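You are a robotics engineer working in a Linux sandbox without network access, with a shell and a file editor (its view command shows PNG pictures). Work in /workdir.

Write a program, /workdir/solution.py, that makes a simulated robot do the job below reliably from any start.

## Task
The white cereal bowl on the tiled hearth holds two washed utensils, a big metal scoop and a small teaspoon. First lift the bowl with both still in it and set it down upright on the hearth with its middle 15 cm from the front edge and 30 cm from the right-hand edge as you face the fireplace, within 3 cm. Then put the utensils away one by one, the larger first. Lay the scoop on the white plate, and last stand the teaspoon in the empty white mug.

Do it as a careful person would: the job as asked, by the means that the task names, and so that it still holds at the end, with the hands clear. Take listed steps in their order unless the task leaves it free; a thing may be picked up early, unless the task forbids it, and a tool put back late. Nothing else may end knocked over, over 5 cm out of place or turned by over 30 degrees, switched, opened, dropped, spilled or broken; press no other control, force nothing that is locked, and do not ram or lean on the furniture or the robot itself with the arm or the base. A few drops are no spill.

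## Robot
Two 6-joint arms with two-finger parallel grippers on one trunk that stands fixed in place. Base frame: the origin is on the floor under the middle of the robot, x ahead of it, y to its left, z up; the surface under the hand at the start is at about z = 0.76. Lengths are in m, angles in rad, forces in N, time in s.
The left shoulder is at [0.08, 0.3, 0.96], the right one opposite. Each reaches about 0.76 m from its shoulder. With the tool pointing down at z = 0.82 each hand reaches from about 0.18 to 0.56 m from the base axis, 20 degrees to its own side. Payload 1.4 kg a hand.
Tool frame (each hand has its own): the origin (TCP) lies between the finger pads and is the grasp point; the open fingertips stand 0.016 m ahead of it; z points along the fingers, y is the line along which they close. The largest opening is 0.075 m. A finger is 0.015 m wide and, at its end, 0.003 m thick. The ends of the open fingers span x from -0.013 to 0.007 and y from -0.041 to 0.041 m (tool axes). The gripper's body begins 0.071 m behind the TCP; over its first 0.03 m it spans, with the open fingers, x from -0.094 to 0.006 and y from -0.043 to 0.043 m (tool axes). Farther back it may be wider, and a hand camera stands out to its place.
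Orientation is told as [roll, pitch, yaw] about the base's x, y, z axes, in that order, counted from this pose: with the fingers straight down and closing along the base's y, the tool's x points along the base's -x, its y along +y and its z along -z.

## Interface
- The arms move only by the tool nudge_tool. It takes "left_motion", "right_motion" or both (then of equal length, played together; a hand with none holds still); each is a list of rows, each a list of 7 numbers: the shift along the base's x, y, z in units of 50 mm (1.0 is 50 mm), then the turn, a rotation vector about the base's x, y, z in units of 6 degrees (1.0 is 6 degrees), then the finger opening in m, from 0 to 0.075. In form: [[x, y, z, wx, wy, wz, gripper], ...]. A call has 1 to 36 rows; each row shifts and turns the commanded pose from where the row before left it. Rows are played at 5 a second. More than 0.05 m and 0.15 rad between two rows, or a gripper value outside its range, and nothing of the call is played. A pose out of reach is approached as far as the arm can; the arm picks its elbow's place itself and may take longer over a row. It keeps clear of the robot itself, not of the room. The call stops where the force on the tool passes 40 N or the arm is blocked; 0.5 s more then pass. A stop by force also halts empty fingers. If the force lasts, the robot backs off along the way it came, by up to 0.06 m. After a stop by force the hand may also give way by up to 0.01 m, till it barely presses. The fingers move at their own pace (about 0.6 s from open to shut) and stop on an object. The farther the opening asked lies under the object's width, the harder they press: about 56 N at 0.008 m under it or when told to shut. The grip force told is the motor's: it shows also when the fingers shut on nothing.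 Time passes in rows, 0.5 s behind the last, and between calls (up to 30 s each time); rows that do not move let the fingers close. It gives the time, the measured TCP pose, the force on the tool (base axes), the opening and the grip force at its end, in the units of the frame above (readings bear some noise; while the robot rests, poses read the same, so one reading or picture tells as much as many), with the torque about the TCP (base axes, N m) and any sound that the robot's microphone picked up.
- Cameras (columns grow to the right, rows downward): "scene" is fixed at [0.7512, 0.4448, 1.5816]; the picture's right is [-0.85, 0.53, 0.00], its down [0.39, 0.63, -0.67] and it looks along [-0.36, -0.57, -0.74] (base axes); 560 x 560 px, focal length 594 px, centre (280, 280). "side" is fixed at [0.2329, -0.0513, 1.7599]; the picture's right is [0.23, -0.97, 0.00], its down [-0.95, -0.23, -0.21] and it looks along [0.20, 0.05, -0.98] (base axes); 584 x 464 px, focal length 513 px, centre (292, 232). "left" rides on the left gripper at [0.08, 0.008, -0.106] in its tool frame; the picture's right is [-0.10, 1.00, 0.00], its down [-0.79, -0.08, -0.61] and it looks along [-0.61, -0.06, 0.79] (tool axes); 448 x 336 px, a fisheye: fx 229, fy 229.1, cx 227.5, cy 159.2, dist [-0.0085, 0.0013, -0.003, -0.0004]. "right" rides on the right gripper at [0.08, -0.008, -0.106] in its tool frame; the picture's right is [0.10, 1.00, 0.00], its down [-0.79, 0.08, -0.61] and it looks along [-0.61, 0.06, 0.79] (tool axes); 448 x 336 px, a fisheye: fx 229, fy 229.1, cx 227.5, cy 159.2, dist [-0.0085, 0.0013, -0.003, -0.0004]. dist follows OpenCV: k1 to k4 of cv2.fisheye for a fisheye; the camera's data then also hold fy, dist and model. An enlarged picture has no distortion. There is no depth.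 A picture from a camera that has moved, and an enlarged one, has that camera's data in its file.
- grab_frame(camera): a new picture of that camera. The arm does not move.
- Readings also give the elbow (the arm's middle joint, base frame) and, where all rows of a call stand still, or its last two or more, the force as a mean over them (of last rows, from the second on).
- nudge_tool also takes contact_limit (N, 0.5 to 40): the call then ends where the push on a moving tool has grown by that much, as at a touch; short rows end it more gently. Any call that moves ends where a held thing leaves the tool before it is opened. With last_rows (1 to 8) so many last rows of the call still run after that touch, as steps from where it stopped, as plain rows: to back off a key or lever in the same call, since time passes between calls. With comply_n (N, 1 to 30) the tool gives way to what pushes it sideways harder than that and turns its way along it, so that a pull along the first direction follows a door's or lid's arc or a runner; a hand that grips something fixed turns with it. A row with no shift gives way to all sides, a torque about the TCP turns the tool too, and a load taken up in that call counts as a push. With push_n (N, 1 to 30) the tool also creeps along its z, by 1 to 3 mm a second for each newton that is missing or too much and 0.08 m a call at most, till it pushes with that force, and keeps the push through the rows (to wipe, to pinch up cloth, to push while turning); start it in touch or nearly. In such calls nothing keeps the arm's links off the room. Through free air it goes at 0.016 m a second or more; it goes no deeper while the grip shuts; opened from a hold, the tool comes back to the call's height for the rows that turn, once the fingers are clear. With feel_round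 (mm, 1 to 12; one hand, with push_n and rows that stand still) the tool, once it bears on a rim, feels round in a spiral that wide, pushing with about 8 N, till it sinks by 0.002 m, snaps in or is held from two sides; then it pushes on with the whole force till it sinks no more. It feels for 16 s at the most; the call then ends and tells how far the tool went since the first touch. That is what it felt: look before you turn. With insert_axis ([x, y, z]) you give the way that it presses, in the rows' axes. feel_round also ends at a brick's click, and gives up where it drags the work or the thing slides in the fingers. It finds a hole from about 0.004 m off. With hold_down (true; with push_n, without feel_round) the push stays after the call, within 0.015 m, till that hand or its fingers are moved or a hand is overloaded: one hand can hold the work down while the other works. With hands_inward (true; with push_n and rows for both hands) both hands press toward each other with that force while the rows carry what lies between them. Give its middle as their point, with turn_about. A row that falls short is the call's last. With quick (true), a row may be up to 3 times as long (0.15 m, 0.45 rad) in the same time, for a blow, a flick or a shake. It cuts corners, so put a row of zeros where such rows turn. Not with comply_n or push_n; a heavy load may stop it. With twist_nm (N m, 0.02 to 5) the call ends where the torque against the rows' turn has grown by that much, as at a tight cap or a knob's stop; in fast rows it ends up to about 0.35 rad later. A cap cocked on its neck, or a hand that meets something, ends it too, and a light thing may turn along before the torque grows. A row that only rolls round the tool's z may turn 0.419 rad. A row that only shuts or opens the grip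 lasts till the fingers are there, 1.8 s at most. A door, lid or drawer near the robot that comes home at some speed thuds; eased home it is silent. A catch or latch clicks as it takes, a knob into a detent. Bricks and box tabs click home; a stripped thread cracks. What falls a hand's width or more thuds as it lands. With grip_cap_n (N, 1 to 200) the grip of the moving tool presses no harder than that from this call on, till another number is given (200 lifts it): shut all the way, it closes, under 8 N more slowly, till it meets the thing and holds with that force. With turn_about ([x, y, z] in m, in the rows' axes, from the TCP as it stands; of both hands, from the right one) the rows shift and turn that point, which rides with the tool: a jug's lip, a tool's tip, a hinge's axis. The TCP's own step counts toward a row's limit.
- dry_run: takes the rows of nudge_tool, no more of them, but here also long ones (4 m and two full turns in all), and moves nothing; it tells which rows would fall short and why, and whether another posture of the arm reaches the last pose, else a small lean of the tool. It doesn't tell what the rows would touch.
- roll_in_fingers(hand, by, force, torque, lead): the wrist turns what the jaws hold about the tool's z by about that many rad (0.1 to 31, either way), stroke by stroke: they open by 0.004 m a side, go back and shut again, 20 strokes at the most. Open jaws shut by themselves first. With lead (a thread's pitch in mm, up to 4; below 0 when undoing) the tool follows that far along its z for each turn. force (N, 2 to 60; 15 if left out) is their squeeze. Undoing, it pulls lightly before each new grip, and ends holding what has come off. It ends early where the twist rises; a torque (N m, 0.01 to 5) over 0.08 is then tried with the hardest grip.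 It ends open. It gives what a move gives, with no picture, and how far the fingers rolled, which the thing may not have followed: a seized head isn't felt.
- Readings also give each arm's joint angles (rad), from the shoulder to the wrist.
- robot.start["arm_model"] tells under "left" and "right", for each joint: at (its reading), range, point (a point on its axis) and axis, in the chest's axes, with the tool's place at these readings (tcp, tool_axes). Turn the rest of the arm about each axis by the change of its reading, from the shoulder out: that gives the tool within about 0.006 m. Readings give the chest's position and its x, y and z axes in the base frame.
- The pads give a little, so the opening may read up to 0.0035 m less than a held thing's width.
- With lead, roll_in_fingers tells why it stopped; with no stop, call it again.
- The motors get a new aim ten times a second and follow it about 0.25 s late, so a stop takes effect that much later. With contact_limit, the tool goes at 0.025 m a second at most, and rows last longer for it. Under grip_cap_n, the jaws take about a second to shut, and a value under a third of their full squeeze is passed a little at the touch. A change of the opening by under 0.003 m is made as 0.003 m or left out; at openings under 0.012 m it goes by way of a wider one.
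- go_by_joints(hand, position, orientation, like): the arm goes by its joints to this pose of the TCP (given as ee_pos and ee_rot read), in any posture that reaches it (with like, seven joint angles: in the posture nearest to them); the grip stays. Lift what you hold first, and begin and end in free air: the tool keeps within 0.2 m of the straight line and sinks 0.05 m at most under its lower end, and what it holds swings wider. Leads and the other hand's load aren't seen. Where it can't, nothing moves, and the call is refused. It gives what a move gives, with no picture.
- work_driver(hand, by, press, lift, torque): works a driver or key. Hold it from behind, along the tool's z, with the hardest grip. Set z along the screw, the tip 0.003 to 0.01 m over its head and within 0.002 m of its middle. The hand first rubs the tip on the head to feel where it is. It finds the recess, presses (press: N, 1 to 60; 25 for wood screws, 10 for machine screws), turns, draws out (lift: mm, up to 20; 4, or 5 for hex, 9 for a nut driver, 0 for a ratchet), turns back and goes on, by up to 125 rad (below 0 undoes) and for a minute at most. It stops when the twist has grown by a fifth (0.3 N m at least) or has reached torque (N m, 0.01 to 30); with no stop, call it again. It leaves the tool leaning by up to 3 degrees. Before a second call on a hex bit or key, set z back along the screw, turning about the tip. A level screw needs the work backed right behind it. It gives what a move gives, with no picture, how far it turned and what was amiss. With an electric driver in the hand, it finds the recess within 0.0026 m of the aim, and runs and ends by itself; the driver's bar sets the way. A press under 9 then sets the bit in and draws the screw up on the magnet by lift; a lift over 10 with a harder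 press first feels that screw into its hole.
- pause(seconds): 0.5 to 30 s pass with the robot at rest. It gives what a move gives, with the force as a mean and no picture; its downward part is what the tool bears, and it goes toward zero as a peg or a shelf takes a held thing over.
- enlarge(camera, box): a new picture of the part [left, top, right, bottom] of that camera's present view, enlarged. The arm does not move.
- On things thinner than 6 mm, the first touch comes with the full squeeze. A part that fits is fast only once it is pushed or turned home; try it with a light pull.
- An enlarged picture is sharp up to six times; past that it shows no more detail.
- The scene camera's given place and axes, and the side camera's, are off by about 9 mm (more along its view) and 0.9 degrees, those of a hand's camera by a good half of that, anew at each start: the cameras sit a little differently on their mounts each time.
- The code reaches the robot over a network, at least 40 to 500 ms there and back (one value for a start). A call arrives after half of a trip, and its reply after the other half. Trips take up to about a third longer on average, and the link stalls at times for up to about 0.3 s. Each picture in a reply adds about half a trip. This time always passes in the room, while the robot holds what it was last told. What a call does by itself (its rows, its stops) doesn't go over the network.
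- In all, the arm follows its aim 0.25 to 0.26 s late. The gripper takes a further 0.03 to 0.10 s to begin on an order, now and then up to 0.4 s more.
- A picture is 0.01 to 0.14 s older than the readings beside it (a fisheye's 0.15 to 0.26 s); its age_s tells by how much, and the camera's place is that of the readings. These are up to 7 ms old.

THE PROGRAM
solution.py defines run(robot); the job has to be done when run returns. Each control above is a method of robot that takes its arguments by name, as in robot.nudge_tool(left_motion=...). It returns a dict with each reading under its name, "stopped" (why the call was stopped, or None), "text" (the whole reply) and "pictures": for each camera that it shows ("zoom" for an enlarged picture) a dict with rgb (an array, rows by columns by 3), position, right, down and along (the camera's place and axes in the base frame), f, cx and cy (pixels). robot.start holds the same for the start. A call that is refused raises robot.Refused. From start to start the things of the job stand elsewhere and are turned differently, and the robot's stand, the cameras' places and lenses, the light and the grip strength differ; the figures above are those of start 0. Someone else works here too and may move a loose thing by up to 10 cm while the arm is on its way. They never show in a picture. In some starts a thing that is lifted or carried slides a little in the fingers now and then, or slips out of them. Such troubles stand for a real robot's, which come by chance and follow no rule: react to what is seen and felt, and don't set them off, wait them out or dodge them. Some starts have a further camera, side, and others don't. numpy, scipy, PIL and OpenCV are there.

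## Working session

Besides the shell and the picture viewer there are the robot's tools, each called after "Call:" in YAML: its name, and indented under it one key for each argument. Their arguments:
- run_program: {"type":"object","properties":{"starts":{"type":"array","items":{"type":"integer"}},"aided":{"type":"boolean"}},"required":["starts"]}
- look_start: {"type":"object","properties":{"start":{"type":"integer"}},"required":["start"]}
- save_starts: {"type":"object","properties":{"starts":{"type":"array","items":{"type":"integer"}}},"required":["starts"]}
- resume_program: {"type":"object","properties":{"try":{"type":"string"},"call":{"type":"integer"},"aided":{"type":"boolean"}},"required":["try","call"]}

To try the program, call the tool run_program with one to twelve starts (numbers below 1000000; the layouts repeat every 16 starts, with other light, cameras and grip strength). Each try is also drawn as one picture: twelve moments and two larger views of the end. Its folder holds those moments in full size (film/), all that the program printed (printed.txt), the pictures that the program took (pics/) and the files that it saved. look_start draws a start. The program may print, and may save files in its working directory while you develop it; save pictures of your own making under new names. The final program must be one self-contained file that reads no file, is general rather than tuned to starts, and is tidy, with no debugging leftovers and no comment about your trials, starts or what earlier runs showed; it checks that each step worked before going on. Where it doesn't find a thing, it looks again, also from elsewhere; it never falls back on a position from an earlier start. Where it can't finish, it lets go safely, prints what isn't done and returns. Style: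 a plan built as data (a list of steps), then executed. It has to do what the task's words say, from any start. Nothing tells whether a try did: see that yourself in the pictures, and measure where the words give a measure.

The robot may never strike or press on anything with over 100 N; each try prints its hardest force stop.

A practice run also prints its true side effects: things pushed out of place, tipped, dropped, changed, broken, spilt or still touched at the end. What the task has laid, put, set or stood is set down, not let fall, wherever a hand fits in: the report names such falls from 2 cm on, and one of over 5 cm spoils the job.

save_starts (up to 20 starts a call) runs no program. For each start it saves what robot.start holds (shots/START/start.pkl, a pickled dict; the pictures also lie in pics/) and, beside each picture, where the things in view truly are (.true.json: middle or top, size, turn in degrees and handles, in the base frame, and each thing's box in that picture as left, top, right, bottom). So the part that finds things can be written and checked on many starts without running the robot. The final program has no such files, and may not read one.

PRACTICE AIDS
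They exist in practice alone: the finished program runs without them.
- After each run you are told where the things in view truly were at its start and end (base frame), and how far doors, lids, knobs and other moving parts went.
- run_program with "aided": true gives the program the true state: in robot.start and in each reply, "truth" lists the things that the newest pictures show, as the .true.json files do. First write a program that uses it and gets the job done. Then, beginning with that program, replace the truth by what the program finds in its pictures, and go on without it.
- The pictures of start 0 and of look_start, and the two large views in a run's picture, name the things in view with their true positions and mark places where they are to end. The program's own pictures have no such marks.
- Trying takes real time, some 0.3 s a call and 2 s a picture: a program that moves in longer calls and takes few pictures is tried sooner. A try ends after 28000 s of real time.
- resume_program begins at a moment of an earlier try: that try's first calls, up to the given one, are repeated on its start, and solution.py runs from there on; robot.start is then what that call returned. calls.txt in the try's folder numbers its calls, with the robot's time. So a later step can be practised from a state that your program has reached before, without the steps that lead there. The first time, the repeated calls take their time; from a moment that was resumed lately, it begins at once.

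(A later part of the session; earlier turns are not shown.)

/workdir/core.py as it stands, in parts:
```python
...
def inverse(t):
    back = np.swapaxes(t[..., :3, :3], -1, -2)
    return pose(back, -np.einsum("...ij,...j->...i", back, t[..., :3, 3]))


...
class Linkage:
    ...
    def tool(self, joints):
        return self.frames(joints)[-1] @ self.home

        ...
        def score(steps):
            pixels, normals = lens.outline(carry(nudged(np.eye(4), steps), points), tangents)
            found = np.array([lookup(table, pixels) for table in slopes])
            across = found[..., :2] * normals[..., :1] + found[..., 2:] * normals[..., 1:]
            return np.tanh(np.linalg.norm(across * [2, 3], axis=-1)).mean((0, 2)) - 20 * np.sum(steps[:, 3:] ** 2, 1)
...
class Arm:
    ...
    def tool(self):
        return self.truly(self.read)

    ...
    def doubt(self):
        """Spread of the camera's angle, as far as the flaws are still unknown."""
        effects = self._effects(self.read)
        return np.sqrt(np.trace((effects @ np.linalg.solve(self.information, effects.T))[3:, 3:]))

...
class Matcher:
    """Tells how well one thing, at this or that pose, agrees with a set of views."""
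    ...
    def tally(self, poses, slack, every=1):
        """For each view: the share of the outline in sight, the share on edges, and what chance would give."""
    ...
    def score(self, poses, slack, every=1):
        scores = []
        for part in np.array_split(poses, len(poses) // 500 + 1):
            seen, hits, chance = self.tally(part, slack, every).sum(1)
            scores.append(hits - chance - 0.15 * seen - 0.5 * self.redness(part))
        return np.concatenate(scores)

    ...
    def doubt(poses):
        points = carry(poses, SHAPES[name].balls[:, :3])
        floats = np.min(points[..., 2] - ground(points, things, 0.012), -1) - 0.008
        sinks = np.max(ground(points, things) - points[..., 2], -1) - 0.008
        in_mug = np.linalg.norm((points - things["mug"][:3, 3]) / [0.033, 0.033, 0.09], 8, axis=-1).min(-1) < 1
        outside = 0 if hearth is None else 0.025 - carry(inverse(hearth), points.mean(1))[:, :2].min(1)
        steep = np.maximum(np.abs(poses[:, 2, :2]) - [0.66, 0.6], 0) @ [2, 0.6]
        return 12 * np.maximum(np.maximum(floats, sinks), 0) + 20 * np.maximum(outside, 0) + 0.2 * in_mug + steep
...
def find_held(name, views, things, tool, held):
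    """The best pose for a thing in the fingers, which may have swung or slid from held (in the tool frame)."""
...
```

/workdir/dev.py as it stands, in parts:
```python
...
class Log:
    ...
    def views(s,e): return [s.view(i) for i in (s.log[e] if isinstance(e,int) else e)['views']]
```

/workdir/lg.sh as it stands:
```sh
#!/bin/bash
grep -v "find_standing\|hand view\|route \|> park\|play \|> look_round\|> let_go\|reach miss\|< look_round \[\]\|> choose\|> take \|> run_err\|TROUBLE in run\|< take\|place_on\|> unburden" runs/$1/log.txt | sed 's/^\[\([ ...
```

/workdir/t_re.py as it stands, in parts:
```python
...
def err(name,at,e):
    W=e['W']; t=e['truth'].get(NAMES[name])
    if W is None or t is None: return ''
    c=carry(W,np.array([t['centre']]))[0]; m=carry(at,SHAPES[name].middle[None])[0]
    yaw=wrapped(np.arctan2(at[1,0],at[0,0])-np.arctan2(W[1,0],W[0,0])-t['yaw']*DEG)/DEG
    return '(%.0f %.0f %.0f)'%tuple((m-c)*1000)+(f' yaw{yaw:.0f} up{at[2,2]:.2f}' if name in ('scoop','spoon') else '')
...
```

Call:
run_program:
  starts: [42,58,100,101,102,103]
  aided: true

```text
start 42: the program ran to its end; ended at 328 s after 135 calls; force stops 0; side effects: none; picture: runs/038_start42/film.png
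truly, at the start (base frame, m): cereal bowl middle [0.687, 0.447, 0.794], turned -45.0 degrees; hearth front strip top [0.103, 0.456, 0.76], turned -45.0 degrees; popcorn scoop middle [0.708, 0.462, 0.841], turned -32.0 degrees; side plate middle [0.461, 0.503, 0.77], turned -45.0 degrees; teaspoon middle [0.688, 0.446, 0.824], turned -45.0 degrees; mug middle [0.45, 0.199, 0.807], turned -143.0 degrees; popcorn bowl middle [0.232, 0.779, 0.825], turned -45.0 degrees; orange can ring pull middle [0.518, 0.704, 0.888], turned to -0.0 degrees (shut 0.0, open 100.0); orange drink can middle [0.515, 0.702, 0.825], turned -63.0 degrees
truly, at the end (base frame, m): cereal bowl middle [0.563, 0.0, 0.794], turned -109.0 degrees; hearth front strip top [0.103, 0.456, 0.76], turned -45.0 degrees; popcorn scoop middle [0.49, 0.512, 0.789], turned 15.0 degrees; side plate middle [0.461, 0.503, 0.77], turned -45.0 degrees; teaspoon middle [0.478, 0.224, 0.831], turned -136.0 degrees; mug middle [0.45, 0.199, 0.807], turned -143.0 degrees; popcorn bowl middle [0.232, 0.779, 0.825], turned -45.0 degrees; orange can ring pull middle [0.518, 0.704, 0.888], turned to -0.0 degrees (shut 0.0, open 100.0); orange drink can middle [0.515, 0.702, 0.825], turned -63.0 degrees; recorder pause button middle [0.56, 0.791, 0.84], slid to -0.0 (shut 0.0, open 0.002); recorder record button middle [0.575, 0.776, 0.84], slid to -0.0 (shut 0.0, open 0.002); recorder play button middle [0.492, 0.86, 0.842], slid to -0.0 (shut 0.0, open 0.002); recorder counter reset button middle [0.568, 0.817, 0.876], slid to -0.0 (shut 0.0, open 0.002); recorder rewind button middle [0.474, 0.879, 0.842], slid to -0.0 (shut 0.0, open 0.002); sound switch middle [0.64, 0.757, 0.971], slid to 0.0 (shut 0.0, open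 0.007); repeat switch middle [0.64, 0.757, 0.948], slid to 0.0 (shut 0.0, open 0.007)
truly, parts that move: orange can ring pull turns from 0 (shut) to 100 (open) degrees: -0 at the start, -0 to -0 on the way, -0 at the end; recorder pause button slides from 0 (shut) to 2 (open) mm: -0 at the start, -0 to -0 on the way, -0 at the end; recorder record button slides from 0 (shut) to 2 (open) mm: -0 at the start, -0 to -0 on the way, -0 at the end; recorder counter reset button slides from 0 (shut) to 2 (open) mm: -0 at the start, -0 to -0 on the way, -0 at the end; cassette slot flap turns from 0 (shut) to 90 (open) degrees: -0 at the start, -0 to -0 on the way, -0 at the end; selector sixth input button slides from 0 (shut) to 3 (open) mm: -0 at the start, -0 to -0 on the way, -0 at the end; tracking knob turns from -90 (shut) to 90 (open) degrees: -0 at the start, -0 to -0 on the way, -0 at the end; selector fifth input button slides from 0 (shut) to 3 (open) mm: -0 at the start, -0 to -0 on the way, -0 at the end
All done.

start 58: the program ran to its end; ended at 441 s after 168 calls; force stops 0; side effects: none; picture: runs/038_start58/film.png
truly, at the start (base frame, m): cereal bowl middle [0.687, 0.447, 0.794], turned -45.0 degrees; hearth front strip top [0.103, 0.456, 0.76], turned -45.0 degrees; popcorn scoop middle [0.708, 0.462, 0.841], turned -32.0 degrees; side plate middle [0.461, 0.503, 0.77], turned -45.0 degrees; teaspoon middle [0.688, 0.446, 0.824], turned -45.0 degrees; mug middle [0.45, 0.199, 0.807], turned -143.0 degrees; popcorn bowl middle [0.232, 0.779, 0.825], turned -45.0 degrees; orange can ring pull middle [0.518, 0.704, 0.888], turned to -0.0 degrees (shut 0.0, open 100.0); orange drink can middle [0.515, 0.702, 0.825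], turned -63.0 degrees
truly, at the end (base frame, m): cereal bowl middle [0.561, -0.005, 0.794], turned 11.0 degrees; popcorn scoop middle [0.474, 0.539, 0.787], turned 87.0 degrees; side plate middle [0.461, 0.503, 0.77], turned -45.0 degrees; teaspoon middle [0.473, 0.187, 0.833], turned 108.0 degrees; mug middle [0.45, 0.199, 0.807], turned -143.0 degrees; popcorn bowl middle [0.232, 0.779, 0.825], turned -45.0 degrees; orange can ring pull middle [0.518, 0.704, 0.888], turned to -0.0 degrees (shut 0.0, open 100.0); orange drink can middle [0.515, 0.702, 0.825], turned -63.0 degrees; recorder pause button middle [0.56, 0.791, 0.84], slid to -0.0 (shut 0.0, open 0.002); recorder record button middle [0.575, 0.776, 0.84], slid to -0.0 (shut 0.0, open 0.002); recorder counter reset button middle [0.568, 0.817, 0.876], slid to -0.0 (shut 0.0, open 0.002); sound switch middle [0.64, 0.757, 0.971], slid to 0.0 (shut 0.0, open 0.007); cassette slot flap middle [0.548, 0.866, 0.959], turned to -0.0 degrees (shut 0.0, open 90.0); recorder eject button middle [0.476, 0.907, 0.873], slid to -0.0 (shut 0.0, open 0.002)
truly, parts that move: orange can ring pull turns from 0 (shut) to 100 (open) degrees: -0 at the start, -0 to -0 on the way, -0 at the end; recorder pause button slides from 0 (shut) to 2 (open) mm: -0 at the start, -0 to -0 on the way, -0 at the end; recorder record button slides from 0 (shut) to 2 (open) mm: -0 at the start, -0 to -0 on the way, -0 at the end; recorder counter reset button slides from 0 (shut) to 2 (open) mm: -0 at the start, -0 to -0 on the way, -0 at the end; sound switch slides from 0 (shut) to 7 (open) mm: 0 at the start, 0 to 0 on the way, 0 at the end; cassette slot flap turns from 0 (shut) to 90 (open) degrees: -0 at the start, -0 to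 -0 on the way, -0 at the end; recorder eject button slides from 0 (shut) to 2 (open) mm: -0 at the start, -0 to -0 on the way, -0 at the end; selector sixth input button slides from 0 (shut) to 3 (open) mm: -0 at the start, -0 to -0 on the way, -0 at the end
All done.

start 100: the program ran to its end; ended at 631 s after 197 calls; force stops 0; side effects: none; picture: runs/038_start100/film.png
truly, at the start (base frame, m): cereal bowl middle [0.71, 0.137, 0.794], turned -90.0 degrees; hearth front strip top [0.495, 0.45, 0.76], turned -90.0 degrees; popcorn scoop middle [0.735, 0.133, 0.841], turned -77.0 degrees; side plate middle [0.533, 0.449, 0.77], turned -124.0 degrees; teaspoon middle [0.71, 0.136, 0.824], turned -90.0 degrees; mug middle [0.469, 0.233, 0.807], turned 94.0 degrees; tumbler middle [0.71, -0.25, 0.806], turned -90.0 degrees; salt shaker middle [0.69, -0.003, 0.804], turned -90.0 degrees
truly, at the end (base frame, m): cereal bowl middle [0.499, -0.2, 0.794], turned -160.0 degrees; hearth front strip top [0.495, 0.45, 0.76], turned -90.0 degrees; popcorn scoop middle [0.497, 0.428, 0.788], turned -134.0 degrees; side plate middle [0.533, 0.449, 0.77], turned -124.0 degrees; teaspoon middle [0.484, 0.235, 0.832], turned -124.0 degrees; mug middle [0.469, 0.233, 0.807], turned 94.0 degrees
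truly, parts that move: orange can ring pull turns from 0 (shut) to 100 (open) degrees: -0 at the start, -0 to -0 on the way, -0 at the end; recorder record button slides from 0 (shut) to 2 (open) mm: -0 at the start, -0 to -0 on the way, -0 at the end
All done.

start 101: the program ran to its end; ended at 326 s after 127 calls; force stops 0; side effects: none; picture: runs/038_start101/film.png
truly, at the start (base frame, m): cereal bowl middle [0.604, -0.02, 0.794], turned -90.0 degrees; hearth front strip top [0.445, 0.4, 0.76], turned -90.0 degrees; popcorn scoop middle [0.628, -0.023, 0.841], turned -78.0 degrees; side plate middle [0.509, 0.205, 0.77], turned -79.0 degrees; teaspoon middle [0.604, -0.021, 0.824], turned -90.0 degrees; mug middle [0.411, -0.077, 0.807], turned -133.0 degrees; salt shaker middle [0.584, -0.16, 0.804], turned -90.0 degrees; tumbler middle [0.66, -0.3, 0.806], turned -90.0 degrees; popcorn bowl middle [0.765, 0.537, 0.825], turned -90.0 degrees
truly, at the end (base frame, m): cereal bowl middle [0.448, -0.248, 0.794], turned -47.0 degrees; hearth front strip top [0.445, 0.4, 0.76], turned -90.0 degrees; popcorn scoop middle [0.528, 0.185, 0.79], turned -58.0 degrees; side plate middle [0.509, 0.205, 0.77], turned -79.0 degrees; teaspoon middle [0.403, -0.054, 0.83], turned -36.0 degrees; mug middle [0.411, -0.077, 0.807], turned -133.0 degrees
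truly, parts that move: orange can ring pull turns from 0 (shut) to 100 (open) degrees: -0 at the start, -0 to -0 on the way, -0 at the end
All done.

start 102: the program ran to its end; ended at 468 s after 161 calls; force stops 0; side effects: none; picture: runs/038_start102/film.png
truly, at the start (base frame, m): cereal bowl middle [0.71, -0.03, 0.794], turned -90.0 degrees; hearth front strip top [0.495, 0.35, 0.76], turned -90.0 degrees; popcorn scoop middle [0.734, -0.033, 0.841], turned -78.0 degrees; side plate middle [0.556, 0.211, 0.77], turned 151.0 degrees; teaspoon middle [0.71, -0.031, 0.824], turned -90.0 degrees; mug middle [0.451, -0.147, 0.807], turned 177.0 degrees; tumbler middle [0.71, -0.35, 0.806], turned -90.0 degrees; salt shaker middle [0.69, -0.17, 0.804], turned -90.0 degrees
truly, at the end (base frame, m): cereal bowl middle [0.502, -0.294, 0.794], turned -121.0 degrees; hearth front strip top [0.495, 0.35, 0.76], turned -90.0 degrees; popcorn scoop middle [0.569, 0.192, 0.79], turned -63.0 degrees; side plate middle [0.556, 0.211, 0.77], turned 151.0 degrees; teaspoon middle [0.488, -0.154, 0.831], turned 163.0 degrees; mug middle [0.451, -0.147, 0.807], turned 177.0 degrees
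truly, parts that move: orange can ring pull turns from 0 (shut) to 100 (open) degrees: -0 at the start, -0 to -0 on the way, -0 at the end
All done.

start 103: the program ran to its end; ended at 329 s after 132 calls; force stops 0; side effects: none; picture: runs/038_start103/film.png
truly, at the start (base frame, m): cereal bowl middle [0.66, -0.082, 0.794], turned -90.0 degrees; hearth front strip top [0.445, 0.4, 0.76], turned -90.0 degrees; popcorn scoop middle [0.685, -0.085, 0.841], turned -77.0 degrees; side plate middle [0.419, 0.161, 0.77], turned 47.0 degrees; teaspoon middle [0.66, -0.083, 0.824], turned -90.0 degrees; mug middle [0.489, -0.095, 0.807], turned 97.0 degrees; salt shaker middle [0.64, -0.222, 0.804], turned -90.0 degrees; tumbler middle [0.66, -0.3, 0.806], turned -90.0 degrees; popcorn bowl middle [0.765, 0.537, 0.825], turned -90.0 degrees
truly, at the end (base frame, m): cereal bowl middle [0.451, -0.251, 0.794], turned -41.0 degrees; hearth front strip top [0.445, 0.4, 0.76], turned -90.0 degrees; popcorn scoop middle [0.447, 0.152, 0.789], turned -28.0 degrees; side plate middle [0.419, 0.161, 0.77], turned 47.0 degrees; teaspoon middle [0.512, -0.126, 0.832], turned 145.0 degrees; mug middle [0.489, -0.095, 0.807], turned 97.0 degrees
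truly, parts that move: orange can ring pull turns from 0 (shut) to 100 (open) degrees: -0 at the start, -0 to -0 on the way, -0 at the end
All done.
```

```bash
cd /workdir && cat > ev.sh <<'E'
#!/bin/bash
# notable events
for r in "$@"; do echo "== $r"; grep "TROUBLE\|STOP\|SOUND\|> search\|> peer\|< choose\|fingers 0.0 \|> set_down\|END\|NOT PLACED\|Traceback" runs/$r/log.txt | grep -v "TROUBLE in run" | sed 's/^\[\([0-9]*\) t=[0-9]*\] */\1 /; s/find_//; s/ grasp\[.*place/ /; s/\[[-0-9. ]*\]//; s/hand view \[[0-9]*\]//; s/doubt.*//; s/< choose //; s/> //; s/fingers 0.0 //; s/ dip.*//; s/(0[-0-9. ]*hd/ hd/' | cut -c1-110 | tr '\n' ';' ; echo; done
E
chmod +x ev.sh; ./ev.sh 038_start{42,58,100,101,102,103}
```

```text
== 038_start42
24 Way(left cost4.65  hd-60;35 w0.0118;48 set_down bowl left ;60 Way(left cost2.23  hd15;62 hand view  left NOT PLACED ;69 w0.0202;71 hand view  left NOT PLACED ;81 set_down scoop left ;94 Way(left cost2.25  hd45;105 w0.0014;121 set_down spoon left ;135 END pics 72 cpu 123.743017144 MB 326;
== 038_start58
24 Way(left cost6.36  hd0;33 w0.0103;42 hand view  left NOT PLACED ;46 set_down bowl left ;58 Way(right cost0.30  hd60;68 w0.0114;80 set_down bowl right ;92 Way(left cost1.13  hd90;102 w0.0209;114 set_down scoop left ;127 Way(left cost1.03  hd105;136 w0.0080;148 peer  0;151 set_down spoon left ;165 peer  0;168 END pics 88 cpu 162.843472808 MB 343;
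== 038_start100
24 Way(left cost6.74  hd-59;33 w0.0101;46 set_down bowl left ;58 Way(left cost2.81  hd-120;60 hand view  left NOT PLACED ;67 w0.0199;69 hand view  left NOT PLACED ;79 set_down scoop left ;93 None 0s;93 Way(right cost3.27  hd-135;103 w0.0014;113 peer  0;122 peer  0;131 peer  0;140 peer  0;143 set_down spoon right ;157 Way(right cost1.09  hd-135;168 w0.0073;175 peer  0;180 hand view  right NOT PLACED ;184 set_down spoon right ;197 END pics 106 cpu 257.675219947 MB 331;
== 038_start101
24 Way(right cost4.67  hd45;33 w0.0122;45 set_down bowl right ;56 Way(right cost0.97  hd-60;65 w0.0209;77 set_down scoop right ;91 Way(right cost0.64  hd150;100 w0.0079;114 peer  0;114 peer  1;114 peer  2;114 set_down spoon right ;127 END pics 69 cpu 126.101518332 MB 322;
== 038_start102
24 Way(right cost5.87  hd-29;33 w0.0118;45 set_down bowl right ;58 Way(right cost1.28  hd-60;67 w0.0208;80 set_down scoop right ;94 Way(right cost1.52  hd-135;105 w0.0019;116 hand view  right NOT PLACED ;120 set_down spoon right ;134 peer  0;137 search spoon ;137 peer  0;144 peer ;149 peer  1;156 peer ;161 END pics 89 cpu 213.114998687 MB 354;
== 038_start103
24 Way(right cost5.18  hd46;35 w0.0099;47 set_down bowl right ;57 Way(right cost0.75  hd-30;68 w0.0208;81 set_down scoop right ;95 Way(right cost1.06  hd135;104 w0.0069;118 peer  0;118 peer  1;118 peer  2;118 set_down spoon right ;132 END pics 69 cpu 143.349669668 MB 351;
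```

View /workdir/runs/038_start100/film.png

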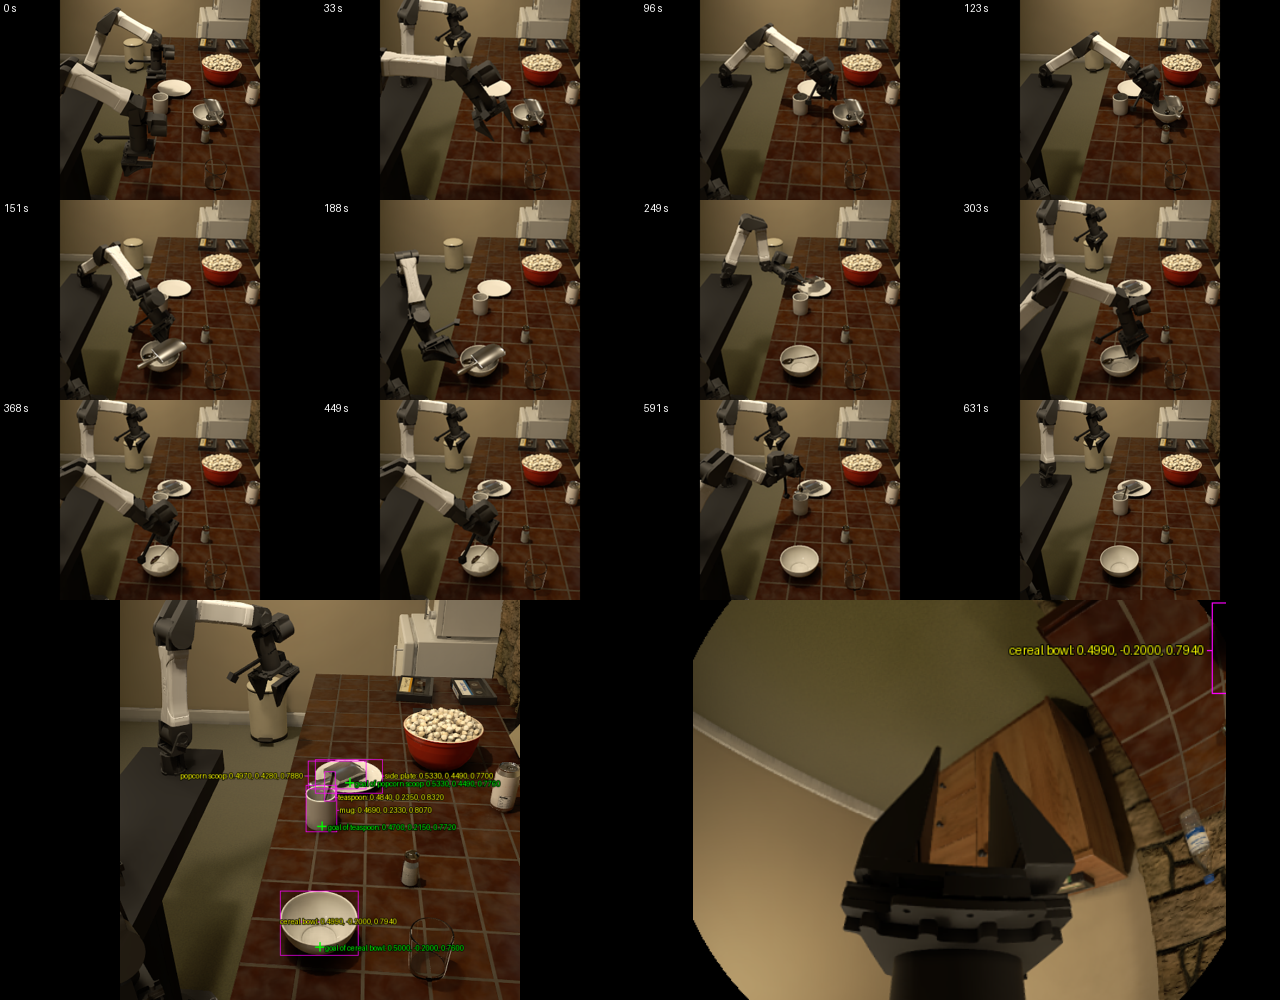

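```bash
cd /workdir && ./lg.sh 038_start100 150 | awk '$1>=93 && $1<=157'; echo; ./lg.sh 038_start102 150 | awk '$1>=116'
```

```text
93 #121 lying spoon v[48, 49] sc0.73 seen1.43 ag0.83 2nd0.46 (0.500 -0.190 0.823 hd-153 dip-6 up0.99) ERR(-3 -1 -2) yaw0 
93 < choose None 0s
93 < choose Way(right cost3.27 grasp[-0.031 -0.003  0.014] place(0.517 -0.177 0.805 hd-135 dip27 up0.89)) 4s
97 #127 lying spoon v[51, 52, 50] sc0.68 seen1.23 ag0.81 2nd0.39 (0.501 -0.190 0.823 hd-153 dip-5 up0.99) ERR(-2 -1 -2) yaw1 
103 fingers 0.0 w0.0014
108 #135 lying spoon v[54, 55, 53] sc0.18 seen1.46 ag0.30 2nd0.17 (0.529 -0.177 0.811 hd-156 dip14 up-0.82) ERR(28 9 -58) yaw6 5s
108 #136 held spoon v[54, 55, 53] sc0.51 seen1.21 ag0.82 2nd0.26 (0.498 -0.185 0.869 hd-157 dip-5 up0.21) ERR(-2 2 -0) yaw5 
108 > bring spoon right [ 0.529 -0.157  0.832]
113 #138 held spoon v[57, 58, 56] sc0.51 seen1.23 ag0.81 2nd0.25 (0.498 -0.185 0.869 hd-157 dip-6 up0.21) ERR(-3 1 -0) yaw5 
113 > peer [0.466 0.241 0.81 ] 0
116 #149 held spoon v[57, 58, 56, 61] sc0.54 seen1.24 ag0.80 2nd0.25 (0.498 -0.184 0.868 hd-157 dip-6 up0.22) ERR(-2 2 -1) yaw5 
122 #160 held spoon v[63, 64, 62] sc0.22 seen1.48 ag0.46 2nd0.27 (0.508 -0.161 0.833 hd-139 dip40 up-0.21) ERR(-11 13 -17) yaw3 
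122 > peer [0.466 0.241 0.81 ] 0
125 #172 held spoon v[63, 64, 62, 67] sc0.25 seen1.79 ag0.37 2nd0.26 (0.508 -0.161 0.833 hd-139 dip40 up-0.20) ERR(-10 14 -17) yaw3 4s
131 #183 held spoon v[69, 70, 68] sc0.41 seen1.11 ag0.78 2nd0.24 (0.521 -0.184 0.877 hd-136 dip12 up0.23) ERR(-5 0 -0) yaw6 
131 > peer [0.467 0.24  0.81 ] 0
134 #194 held spoon v[69, 70, 68, 73] sc0.48 seen1.11 ag0.78 2nd0.24 (0.521 -0.184 0.877 hd-136 dip12 up0.23) ERR(-6 -0 -0) yaw6 3s
140 #205 held spoon v[75, 76, 74] sc0.28 seen1.47 ag0.53 2nd0.29 (0.513 -0.159 0.836 hd-140 dip39 up-0.21) ERR(-8 12 -14) yaw2 
140 > peer [0.466 0.241 0.81 ] 0
143 #217 held spoon v[75, 76, 74, 79] sc0.32 seen1.64 ag0.44 2nd0.24 (0.512 -0.163 0.845 hd-134 dip23 up-0.21) ERR(-9 9 -5) yaw8 4s
143 > set_down spoon right [ 0.527 -0.163  0.838]
149 fingers 0.03 w0.0304
151 > take_stock
155 #243 lying scoop v[82, 83] sc0.69 seen1.52 ag0.75 2nd0.33 (0.480 0.420 0.787 hd-133 dip-4 up0.99) ERR(0 -1 -3) yaw1 
157 #244 lying spoon v[84, 85] sc0.56 seen1.30 ag0.78 2nd0.34 (0.524 -0.173 0.806 hd-142 dip28 up0.86) ERR(-1 0 -1) yaw-2 5s
157 < choose Way(right cost1.09 grasp[-0.053  0.     0.003] place(0.467 0.225 0.839 hd-135 dip90 up0.00)) 0s

120 #139 held spoon v[62, 63, 61] sc0.24 seen0.77 ag0.54 2nd0.12 (0.484 -0.141 0.936 hd180 dip73 up0.01) ERR(-5 2 -2) yaw14 
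120 > set_down spoon right [ 0.501 -0.144  0.875]
126 fingers 0.03 w0.0304
128 > take_stock
132 #162 lying scoop v[68, 69] sc0.69 seen1.40 ag0.79 2nd0.42 (0.588 0.181 0.789 hd-61 dip-1 up0.96) ERR(-2 1 -2) yaw2 
134 #163 lying spoon v[70, 71] sc0.01 seen1.13 ag0.32 2nd0.09 (0.502 -0.108 0.766 hd-17 dip0 up-0.80) ERR(1 39 -65) yaw179 5s
134 #164 in_mug spoon v[70, 71] sc0.19 seen0.41 ag0.71 2nd0.07 (0.493 -0.151 0.834 hd178 dip64 up-0.31) ERR(-7 -5 3) yaw15 
134 > peer [ 0.493 -0.151  0.834] 0
137 #167 lying spoon v[70, 71, 72] sc-0.00 seen1.06 ag0.22 2nd0.06 (0.493 -0.108 0.755 hd-1 dip-4 up0.90) ERR(-7 39 -76) yaw-165 7s
137 #168 in_mug spoon v[70, 71, 72] sc0.19 seen0.96 ag0.38 2nd0.11 (0.495 -0.144 0.827 hd177 dip66 up0.07) ERR(-5 3 -4) yaw14 
137 > search spoon []
137 > peer [ 0.484 -0.141  0.838] 0
142 #171 lying spoon v[73, 74, 75] sc-0.16 seen1.13 ag0.25 2nd0.09 (0.484 -0.153 0.793 hd-67 dip31 up0.85) ERR(-16 -7 -38) yaw129 8s
142 #172 in_mug spoon v[73, 74, 75] sc0.18 seen1.04 ag0.37 2nd0.12 (0.498 -0.144 0.832 hd172 dip63 up0.08) ERR(-2 3 1) yaw9 
144 #173 lying spoon v[73, 76, 77] sc0.20 seen1.38 ag0.44 2nd0.19 (0.455 -0.331 0.821 hd-25 dip-41 up0.39) ERR(-45 -184 -10) yaw171 25s
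144 #174 in_mug spoon v[73, 76, 77] sc0.16 seen1.03 ag0.32 2nd0.11 (0.498 -0.145 0.833 hd174 dip64 up0.16) ERR(-2 1 2) yaw11 
144 > peer [ 0.455 -0.331  0.821]
149 #177 lying spoon v[78, 79, 80] sc0.11 seen1.46 ag0.35 2nd0.18 (0.473 -0.341 0.831 hd166 dip40 up0.58) ERR(-28 -194 -0) yaw2 6s
149 > peer [ 0.518 -0.287  0.76 ] 1
154 #180 lying spoon v[81, 82, 83] sc-0.02 seen1.41 ag0.15 2nd0.07 (0.528 -0.299 0.823 hd-141 dip41 up0.70) ERR(28 -153 -8) yaw55 8s
156 #181 lying spoon v[81, 84, 85] sc0.08 seen1.98 ag0.33 2nd0.22 (0.456 -0.330 0.823 hd125 dip-5 up0.78) ERR(-45 -183 -8) yaw-38 26s
156 #182 in_mug spoon v[81, 84, 85] sc0.18 seen0.57 ag0.50 2nd0.08 (0.494 -0.150 0.837 hd177 dip64 up-0.33) ERR(-6 -4 6) yaw13 
156 > peer [ 0.494 -0.15   0.837]
161 #185 lying spoon v[86, 87, 88] sc-0.15 seen0.59 ag0.26 2nd0.04 (0.462 -0.135 0.773 hd6 dip10 up-0.96) ERR(-38 12 -58) yaw-157 6s
161 #186 in_mug spoon v[86, 87, 88] sc0.31 seen1.03 ag0.51 2nd0.16 (0.497 -0.144 0.830 hd174 dip64 up0.08) ERR(-3 2 -1) yaw11 
161 END pics 89 cpu 213.114998687 MB 354
```

```bash
cd /workdir && export OMP_NUM_THREADS=1 && python show.py 038_start102 168 172 186 && cp v/a.png v/b.png && python show.py 038_start100 138 160 217; grep "find_standing mug" runs/038_start100/log.txt | sed -n '8,24p' | cut -c1-150; sed -n '/^\[11[6-9] /p;/^\[12[0-9] /p' runs/038_start100/log.txt | grep -v "find_\|hand view" | cut -c1-140 | head -30
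```

```text
[56 t=171]  #69 find_standing mug v[27, 28] sc0.50 seen1.40 ag0.54 2nd0.29 (0.467 0.225 0.760 hd94 dip-0 up1.00) ERR(-3 -1 2) yaw-0 
[56 t=171]  #70 find_standing mug v[27, 28] sc0.52 seen1.41 ag0.55 2nd0.29 (0.467 0.225 0.760 hd128 dip-0 up1.00) ERR(-12 -4 2) yaw34 
[73 t=213]    #88 find_standing mug v[35, 36, 34, 37, 38] sc0.54 seen1.46 ag0.55 2nd0.29 (0.467 0.225 0.760 hd94 dip-0 up1.00) ERR(-3 -1 2) yaw-0 
[73 t=213]    #89 find_standing mug v[35, 36, 34, 37, 38] sc0.57 seen1.48 ag0.57 2nd0.29 (0.467 0.225 0.760 hd128 dip-0 up1.00) ERR(-12 -4 2) yaw33 
[79 t=233]    #99 find_standing mug v[40, 41, 39, 42, 43] sc0.82 seen2.23 ag0.56 2nd0.33 (0.467 0.225 0.760 hd94 dip-0 up1.00) ERR(-3 -1 2) yaw-0 
[79 t=233]    #100 find_standing mug v[40, 41, 39, 42, 43] sc0.84 seen2.10 ag0.59 2nd0.33 (0.467 0.225 0.760 hd-60 dip-0 up1.00) ERR(7 -32 2) yaw-155 
[89 t=266]  #118 find_standing mug v[44, 45] sc0.50 seen1.40 ag0.54 2nd0.29 (0.468 0.225 0.760 hd94 dip-0 up1.00) ERR(-3 -1 2) yaw-0 
[89 t=266]  #119 find_standing mug v[44, 45] sc0.52 seen1.42 ag0.55 2nd0.28 (0.467 0.225 0.760 hd126 dip-0 up1.00) ERR(-12 -4 2) yaw32 
[113 t=317]    #142 find_standing mug v[57, 58, 56, 59, 60] sc0.26 seen1.04 ag0.42 2nd0.08 (0.467 0.226 0.760 hd94 dip-0 up1.00) ERR(-4 -0 2) yaw-0 
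[113 t=317]    #143 find_standing mug v[57, 58, 56, 59, 60] sc0.27 seen1.01 ag0.45 2nd0.08 (0.467 0.225 0.760 hd130 dip-0 up1.00) ERR(-13 -5 2) yaw36 
[116 t=349]    #154 find_standing mug v[57, 58, 56, 61, 59, 60] sc0.58 seen1.72 ag0.52 2nd0.29 (0.468 0.224 0.760 hd94 dip-0 up1.00) ERR(-3 -2 2) yaw-
[116 t=349]    #155 find_standing mug v[57, 58, 56, 61, 59, 60] sc0.58 seen1.72 ag0.52 2nd0.28 (0.468 0.224 0.760 hd94 dip-0 up1.00) ERR(-3 -2 2) yaw-
[122 t=367]    #165 find_standing mug v[63, 64, 62, 65, 66] sc0.39 seen1.67 ag0.40 2nd0.18 (0.468 0.224 0.760 hd94 dip-0 up1.00) ERR(-3 -2 2) yaw-0 
[122 t=367]    #166 find_standing mug v[63, 64, 62, 65, 66] sc0.42 seen1.71 ag0.42 2nd0.20 (0.468 0.225 0.760 hd132 dip-0 up1.00) ERR(-12 -6 2) yaw38 
[125 t=391]    #177 find_standing mug v[63, 64, 62, 67, 65, 66] sc0.69 seen2.35 ag0.47 2nd0.28 (0.468 0.224 0.760 hd94 dip-0 up1.00) ERR(-2 -2 2) yaw-
[125 t=391]    #178 find_standing mug v[63, 64, 62, 67, 65, 66] sc0.70 seen2.35 ag0.48 2nd0.28 (0.468 0.224 0.760 hd93 dip-0 up1.00) ERR(-2 -2 2) yaw-
[131 t=409]    #187 find_standing mug v[69, 70, 68, 71, 72] sc0.32 seen1.35 ag0.41 2nd0.24 (0.467 0.226 0.760 hd94 dip-0 up1.00) ERR(-3 -0 2) yaw-0 
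[116 t=349]   < look_round [] 18s
[116 t=349]   route right [ 0.534 -0.159  0.88 ] cost0.03 top0.886 
[117 t=367]   play 13 tool [ 0.534 -0.158  0.875] F [4.3 1.2 0.2] w0.0014
[117 t=367]   > look_round spoon right .
[122 t=367]    > peer [0.466 0.241 0.81 ] 0
[122 t=367]     route left [0.466 0.234 0.911] cost0.00 top0.977 
[124 t=385]     > park left
[124 t=385]      route left [0.28 0.55 0.98] cost0.00 top0.980 
[125 t=391]   < look_round [] 21s
[125 t=391]   route right [ 0.535 -0.157  0.892] cost0.00 top0.892 
[126 t=409]   play 8 tool [ 0.535 -0.157  0.895] F [-4.5 -0.5 -0.5] w0.0014
[126 t=409]   > look_round spoon right .
```

View /workdir/v/b.png

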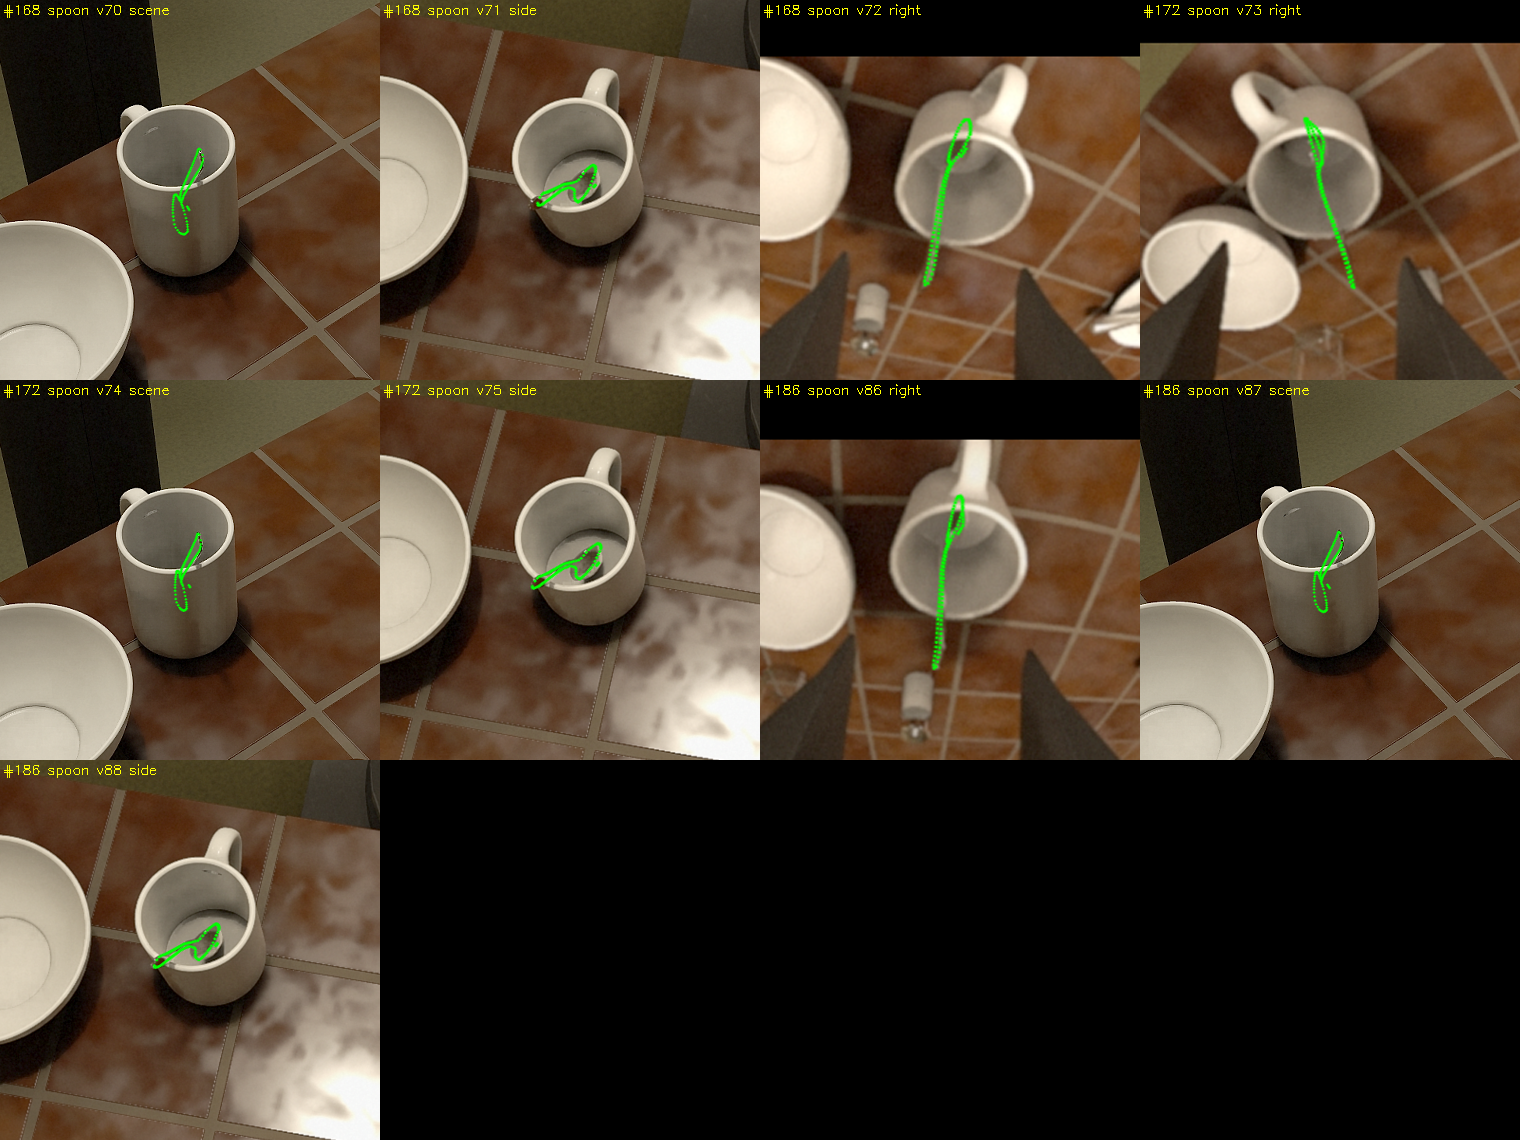

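View /workdir/v/a.png

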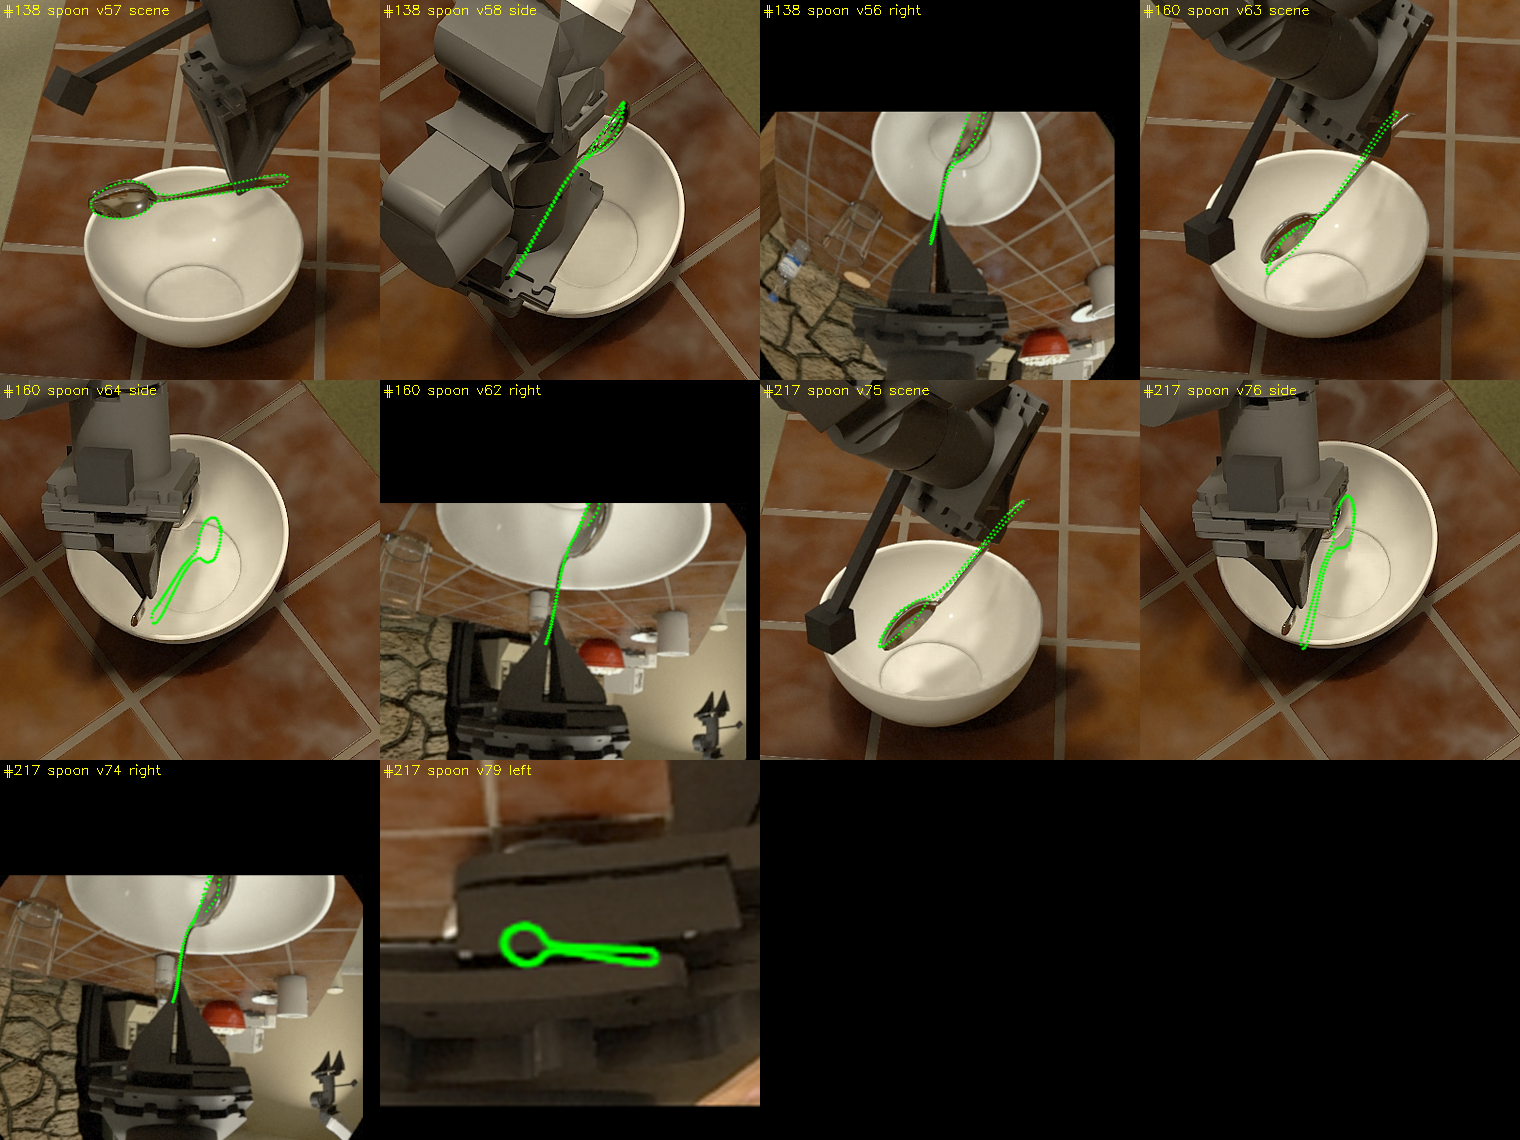

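```bash
cd /workdir && export OMP_NUM_THREADS=1 && grep "hand view\|place_on" runs/038_start100/log.txt | sed -n '11,30p' | cut -c1-140; cat > t_h2.py <<'E'
from t_re import *
np.set_printoptions(precision=3,suppress=True,linewidth=200)
L=Log(sys.argv[1])
for k in map(int,sys.argv[2:]):
    e=L.log[k]; vs=L.views(e); tool,held=e['args']
    print(k,'expected',err(e['name'],tool@held,e),'found',err(e['name'],e['at'],e))
    for sel in ([0,1],[0,2],[1,2],[0,1,2]):
        r=find_held(e['name'],[vs[i] for i in sel],e['things'],tool,held); m=Matcher(e['name'],vs,e['things']); t=m.tally(r.at[None],0.0012)[...,0]
        print('  ',[vs[i].camera for i in sel],'%.2f %.2f'%(r.score,r.agrees),err(e['name'],r.at,e),'seen',t[0],'hits',t[1]-t[2],'in tool',(inverse(tool)@r.at)[:3,3],'all-score %.2f'%m.score(r.at[None],0.0012)[0])
E
python t_h2.py 038_start100 160 205
```

```text
[60 t=188]   place_on_things [ 0.001  0.001 -0.001  0.001 -0.003  0.001]
[69 t=213]    hand view [34] left NOT PLACED doubt0.7 [0. 0. 0. 0. 0. 0.]
[69 t=213]    place_on_things [-0.001  0.    -0.001  0.003  0.004  0.001]
[75 t=233]    hand view [39] left placed doubt0.7 [ 3.879 -5.139  1.863 -1.77  -0.114  0.039]
[95 t=287]   hand view [50] right placed doubt0.4 [-0.063 -0.315 -0.93   0.039  0.12   0.038]
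[106 t=317]   hand view [53] right placed doubt0.3 [-0.11   1.472  0.337 -0.167  0.066  0.107]
[109 t=317]    hand view [56] right placed doubt0.3 [-0.241 -0.042 -0.047 -0.015  0.016 -0.007]
[115 t=342]     hand view [61] left placed doubt0.4 [-3.007  1.648 -0.066  0.83  -0.389 -0.139]
[118 t=367]    hand view [62] right placed doubt0.4 [-12.391   8.719   0.001  -0.842  -0.825  -1.802]
[124 t=385]     hand view [67] left placed doubt0.3 [ 0.221  0.422  0.183  0.118 -0.043 -0.031]
[127 t=409]    hand view [68] right placed doubt0.3 [ 11.767 -10.064   0.309   0.891   0.789   1.481]
[133 t=426]     hand view [73] left placed doubt0.2 [-0.132 -0.419 -0.23  -0.091 -0.01   0.028]
[136 t=449]    hand view [74] right placed doubt0.4 [-11.092   8.418  -0.065  -0.912  -0.704  -1.366]
[142 t=467]     hand view [79] left placed doubt0.2 [-0.029 -0.3    0.434  0.178  0.022 -0.061]
[159 t=526]   hand view [86] right placed doubt0.3 [11.4   -9.256  0.786  0.92   0.61   1.503]
[171 t=553]    hand view [89] right placed doubt0.3 [-1.027  1.319  0.105 -0.182  0.135  0.14 ]
[177 t=570]     hand view [94] left placed doubt0.2 [-0.074  0.412 -0.317 -0.092 -0.029  0.063]
[180 t=591]    hand view [95] right NOT PLACED doubt0.7 [0. 0. 0. 0. 0. 0.]
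[180 t=591]    place_on_things None
160 expected (-12 7 0) yaw5 up0.01 found (-11 13 -17) yaw3 up-0.21
   ['scene', 'side'] 0.23 0.61 (-6 3 -6) yaw6 up-0.50 seen [0.75  0.134 0.449] hits [ 0.365  0.058 -0.042] in tool [ 0.037 -0.002  0.006] all-score 0.18
   ['scene', 'right'] 0.27 0.59 (-11 13 -16) yaw4 up-0.18 seen [0.711 0.306 0.444] hits [ 0.261 -0.007  0.289] in tool [0.041 0.009 0.015] all-score 0.31
   ['side', 'right'] 0.15 0.57 (-11 9 -4) yaw10 up-0.01 seen [0.546 0.125 0.425] hits [0.036 0.033 0.24 ] in tool [0.035 0.006 0.004] all-score 0.11
   ['scene', 'side', 'right'] 0.22 0.46 (-11 14 -17) yaw3 up-0.19 seen [0.701 0.35  0.447] hits [0.265 0.018 0.289] in tool [0.042 0.009 0.016] all-score 0.33
205 expected (-13 5 0) yaw6 up0.02 found (-8 12 -14) yaw2 up-0.21
   ['scene', 'side'] 0.25 0.66 (-5 -1 2) yaw9 up-0.13 seen [0.726 0.107 0.417] hits [ 0.381  0.058 -0.04 ] in tool [ 0.034 -0.004 -0.002] all-score 0.19
   ['scene', 'right'] 0.34 0.70 (-10 10 -15) yaw2 up-0.20 seen [0.726 0.289 0.437] hits [ 0.376 -0.01   0.27 ] in tool [0.043 0.007 0.014] all-score 0.40
   ['side', 'right'] 0.16 0.63 (-13 3 -2) yaw8 up-0.19 seen [0.702 0.091 0.395] hits [0.043 0.001 0.251] in tool [ 0.038  0.005 -0.001] all-score 0.09
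   ['scene', 'side', 'right'] 0.30 0.54 (-9 11 -15) yaw1 up-0.21 seen [0.725 0.292 0.454] hits [0.37  0.008 0.269] in tool [0.042 0.007 0.015] all-score 0.42
```

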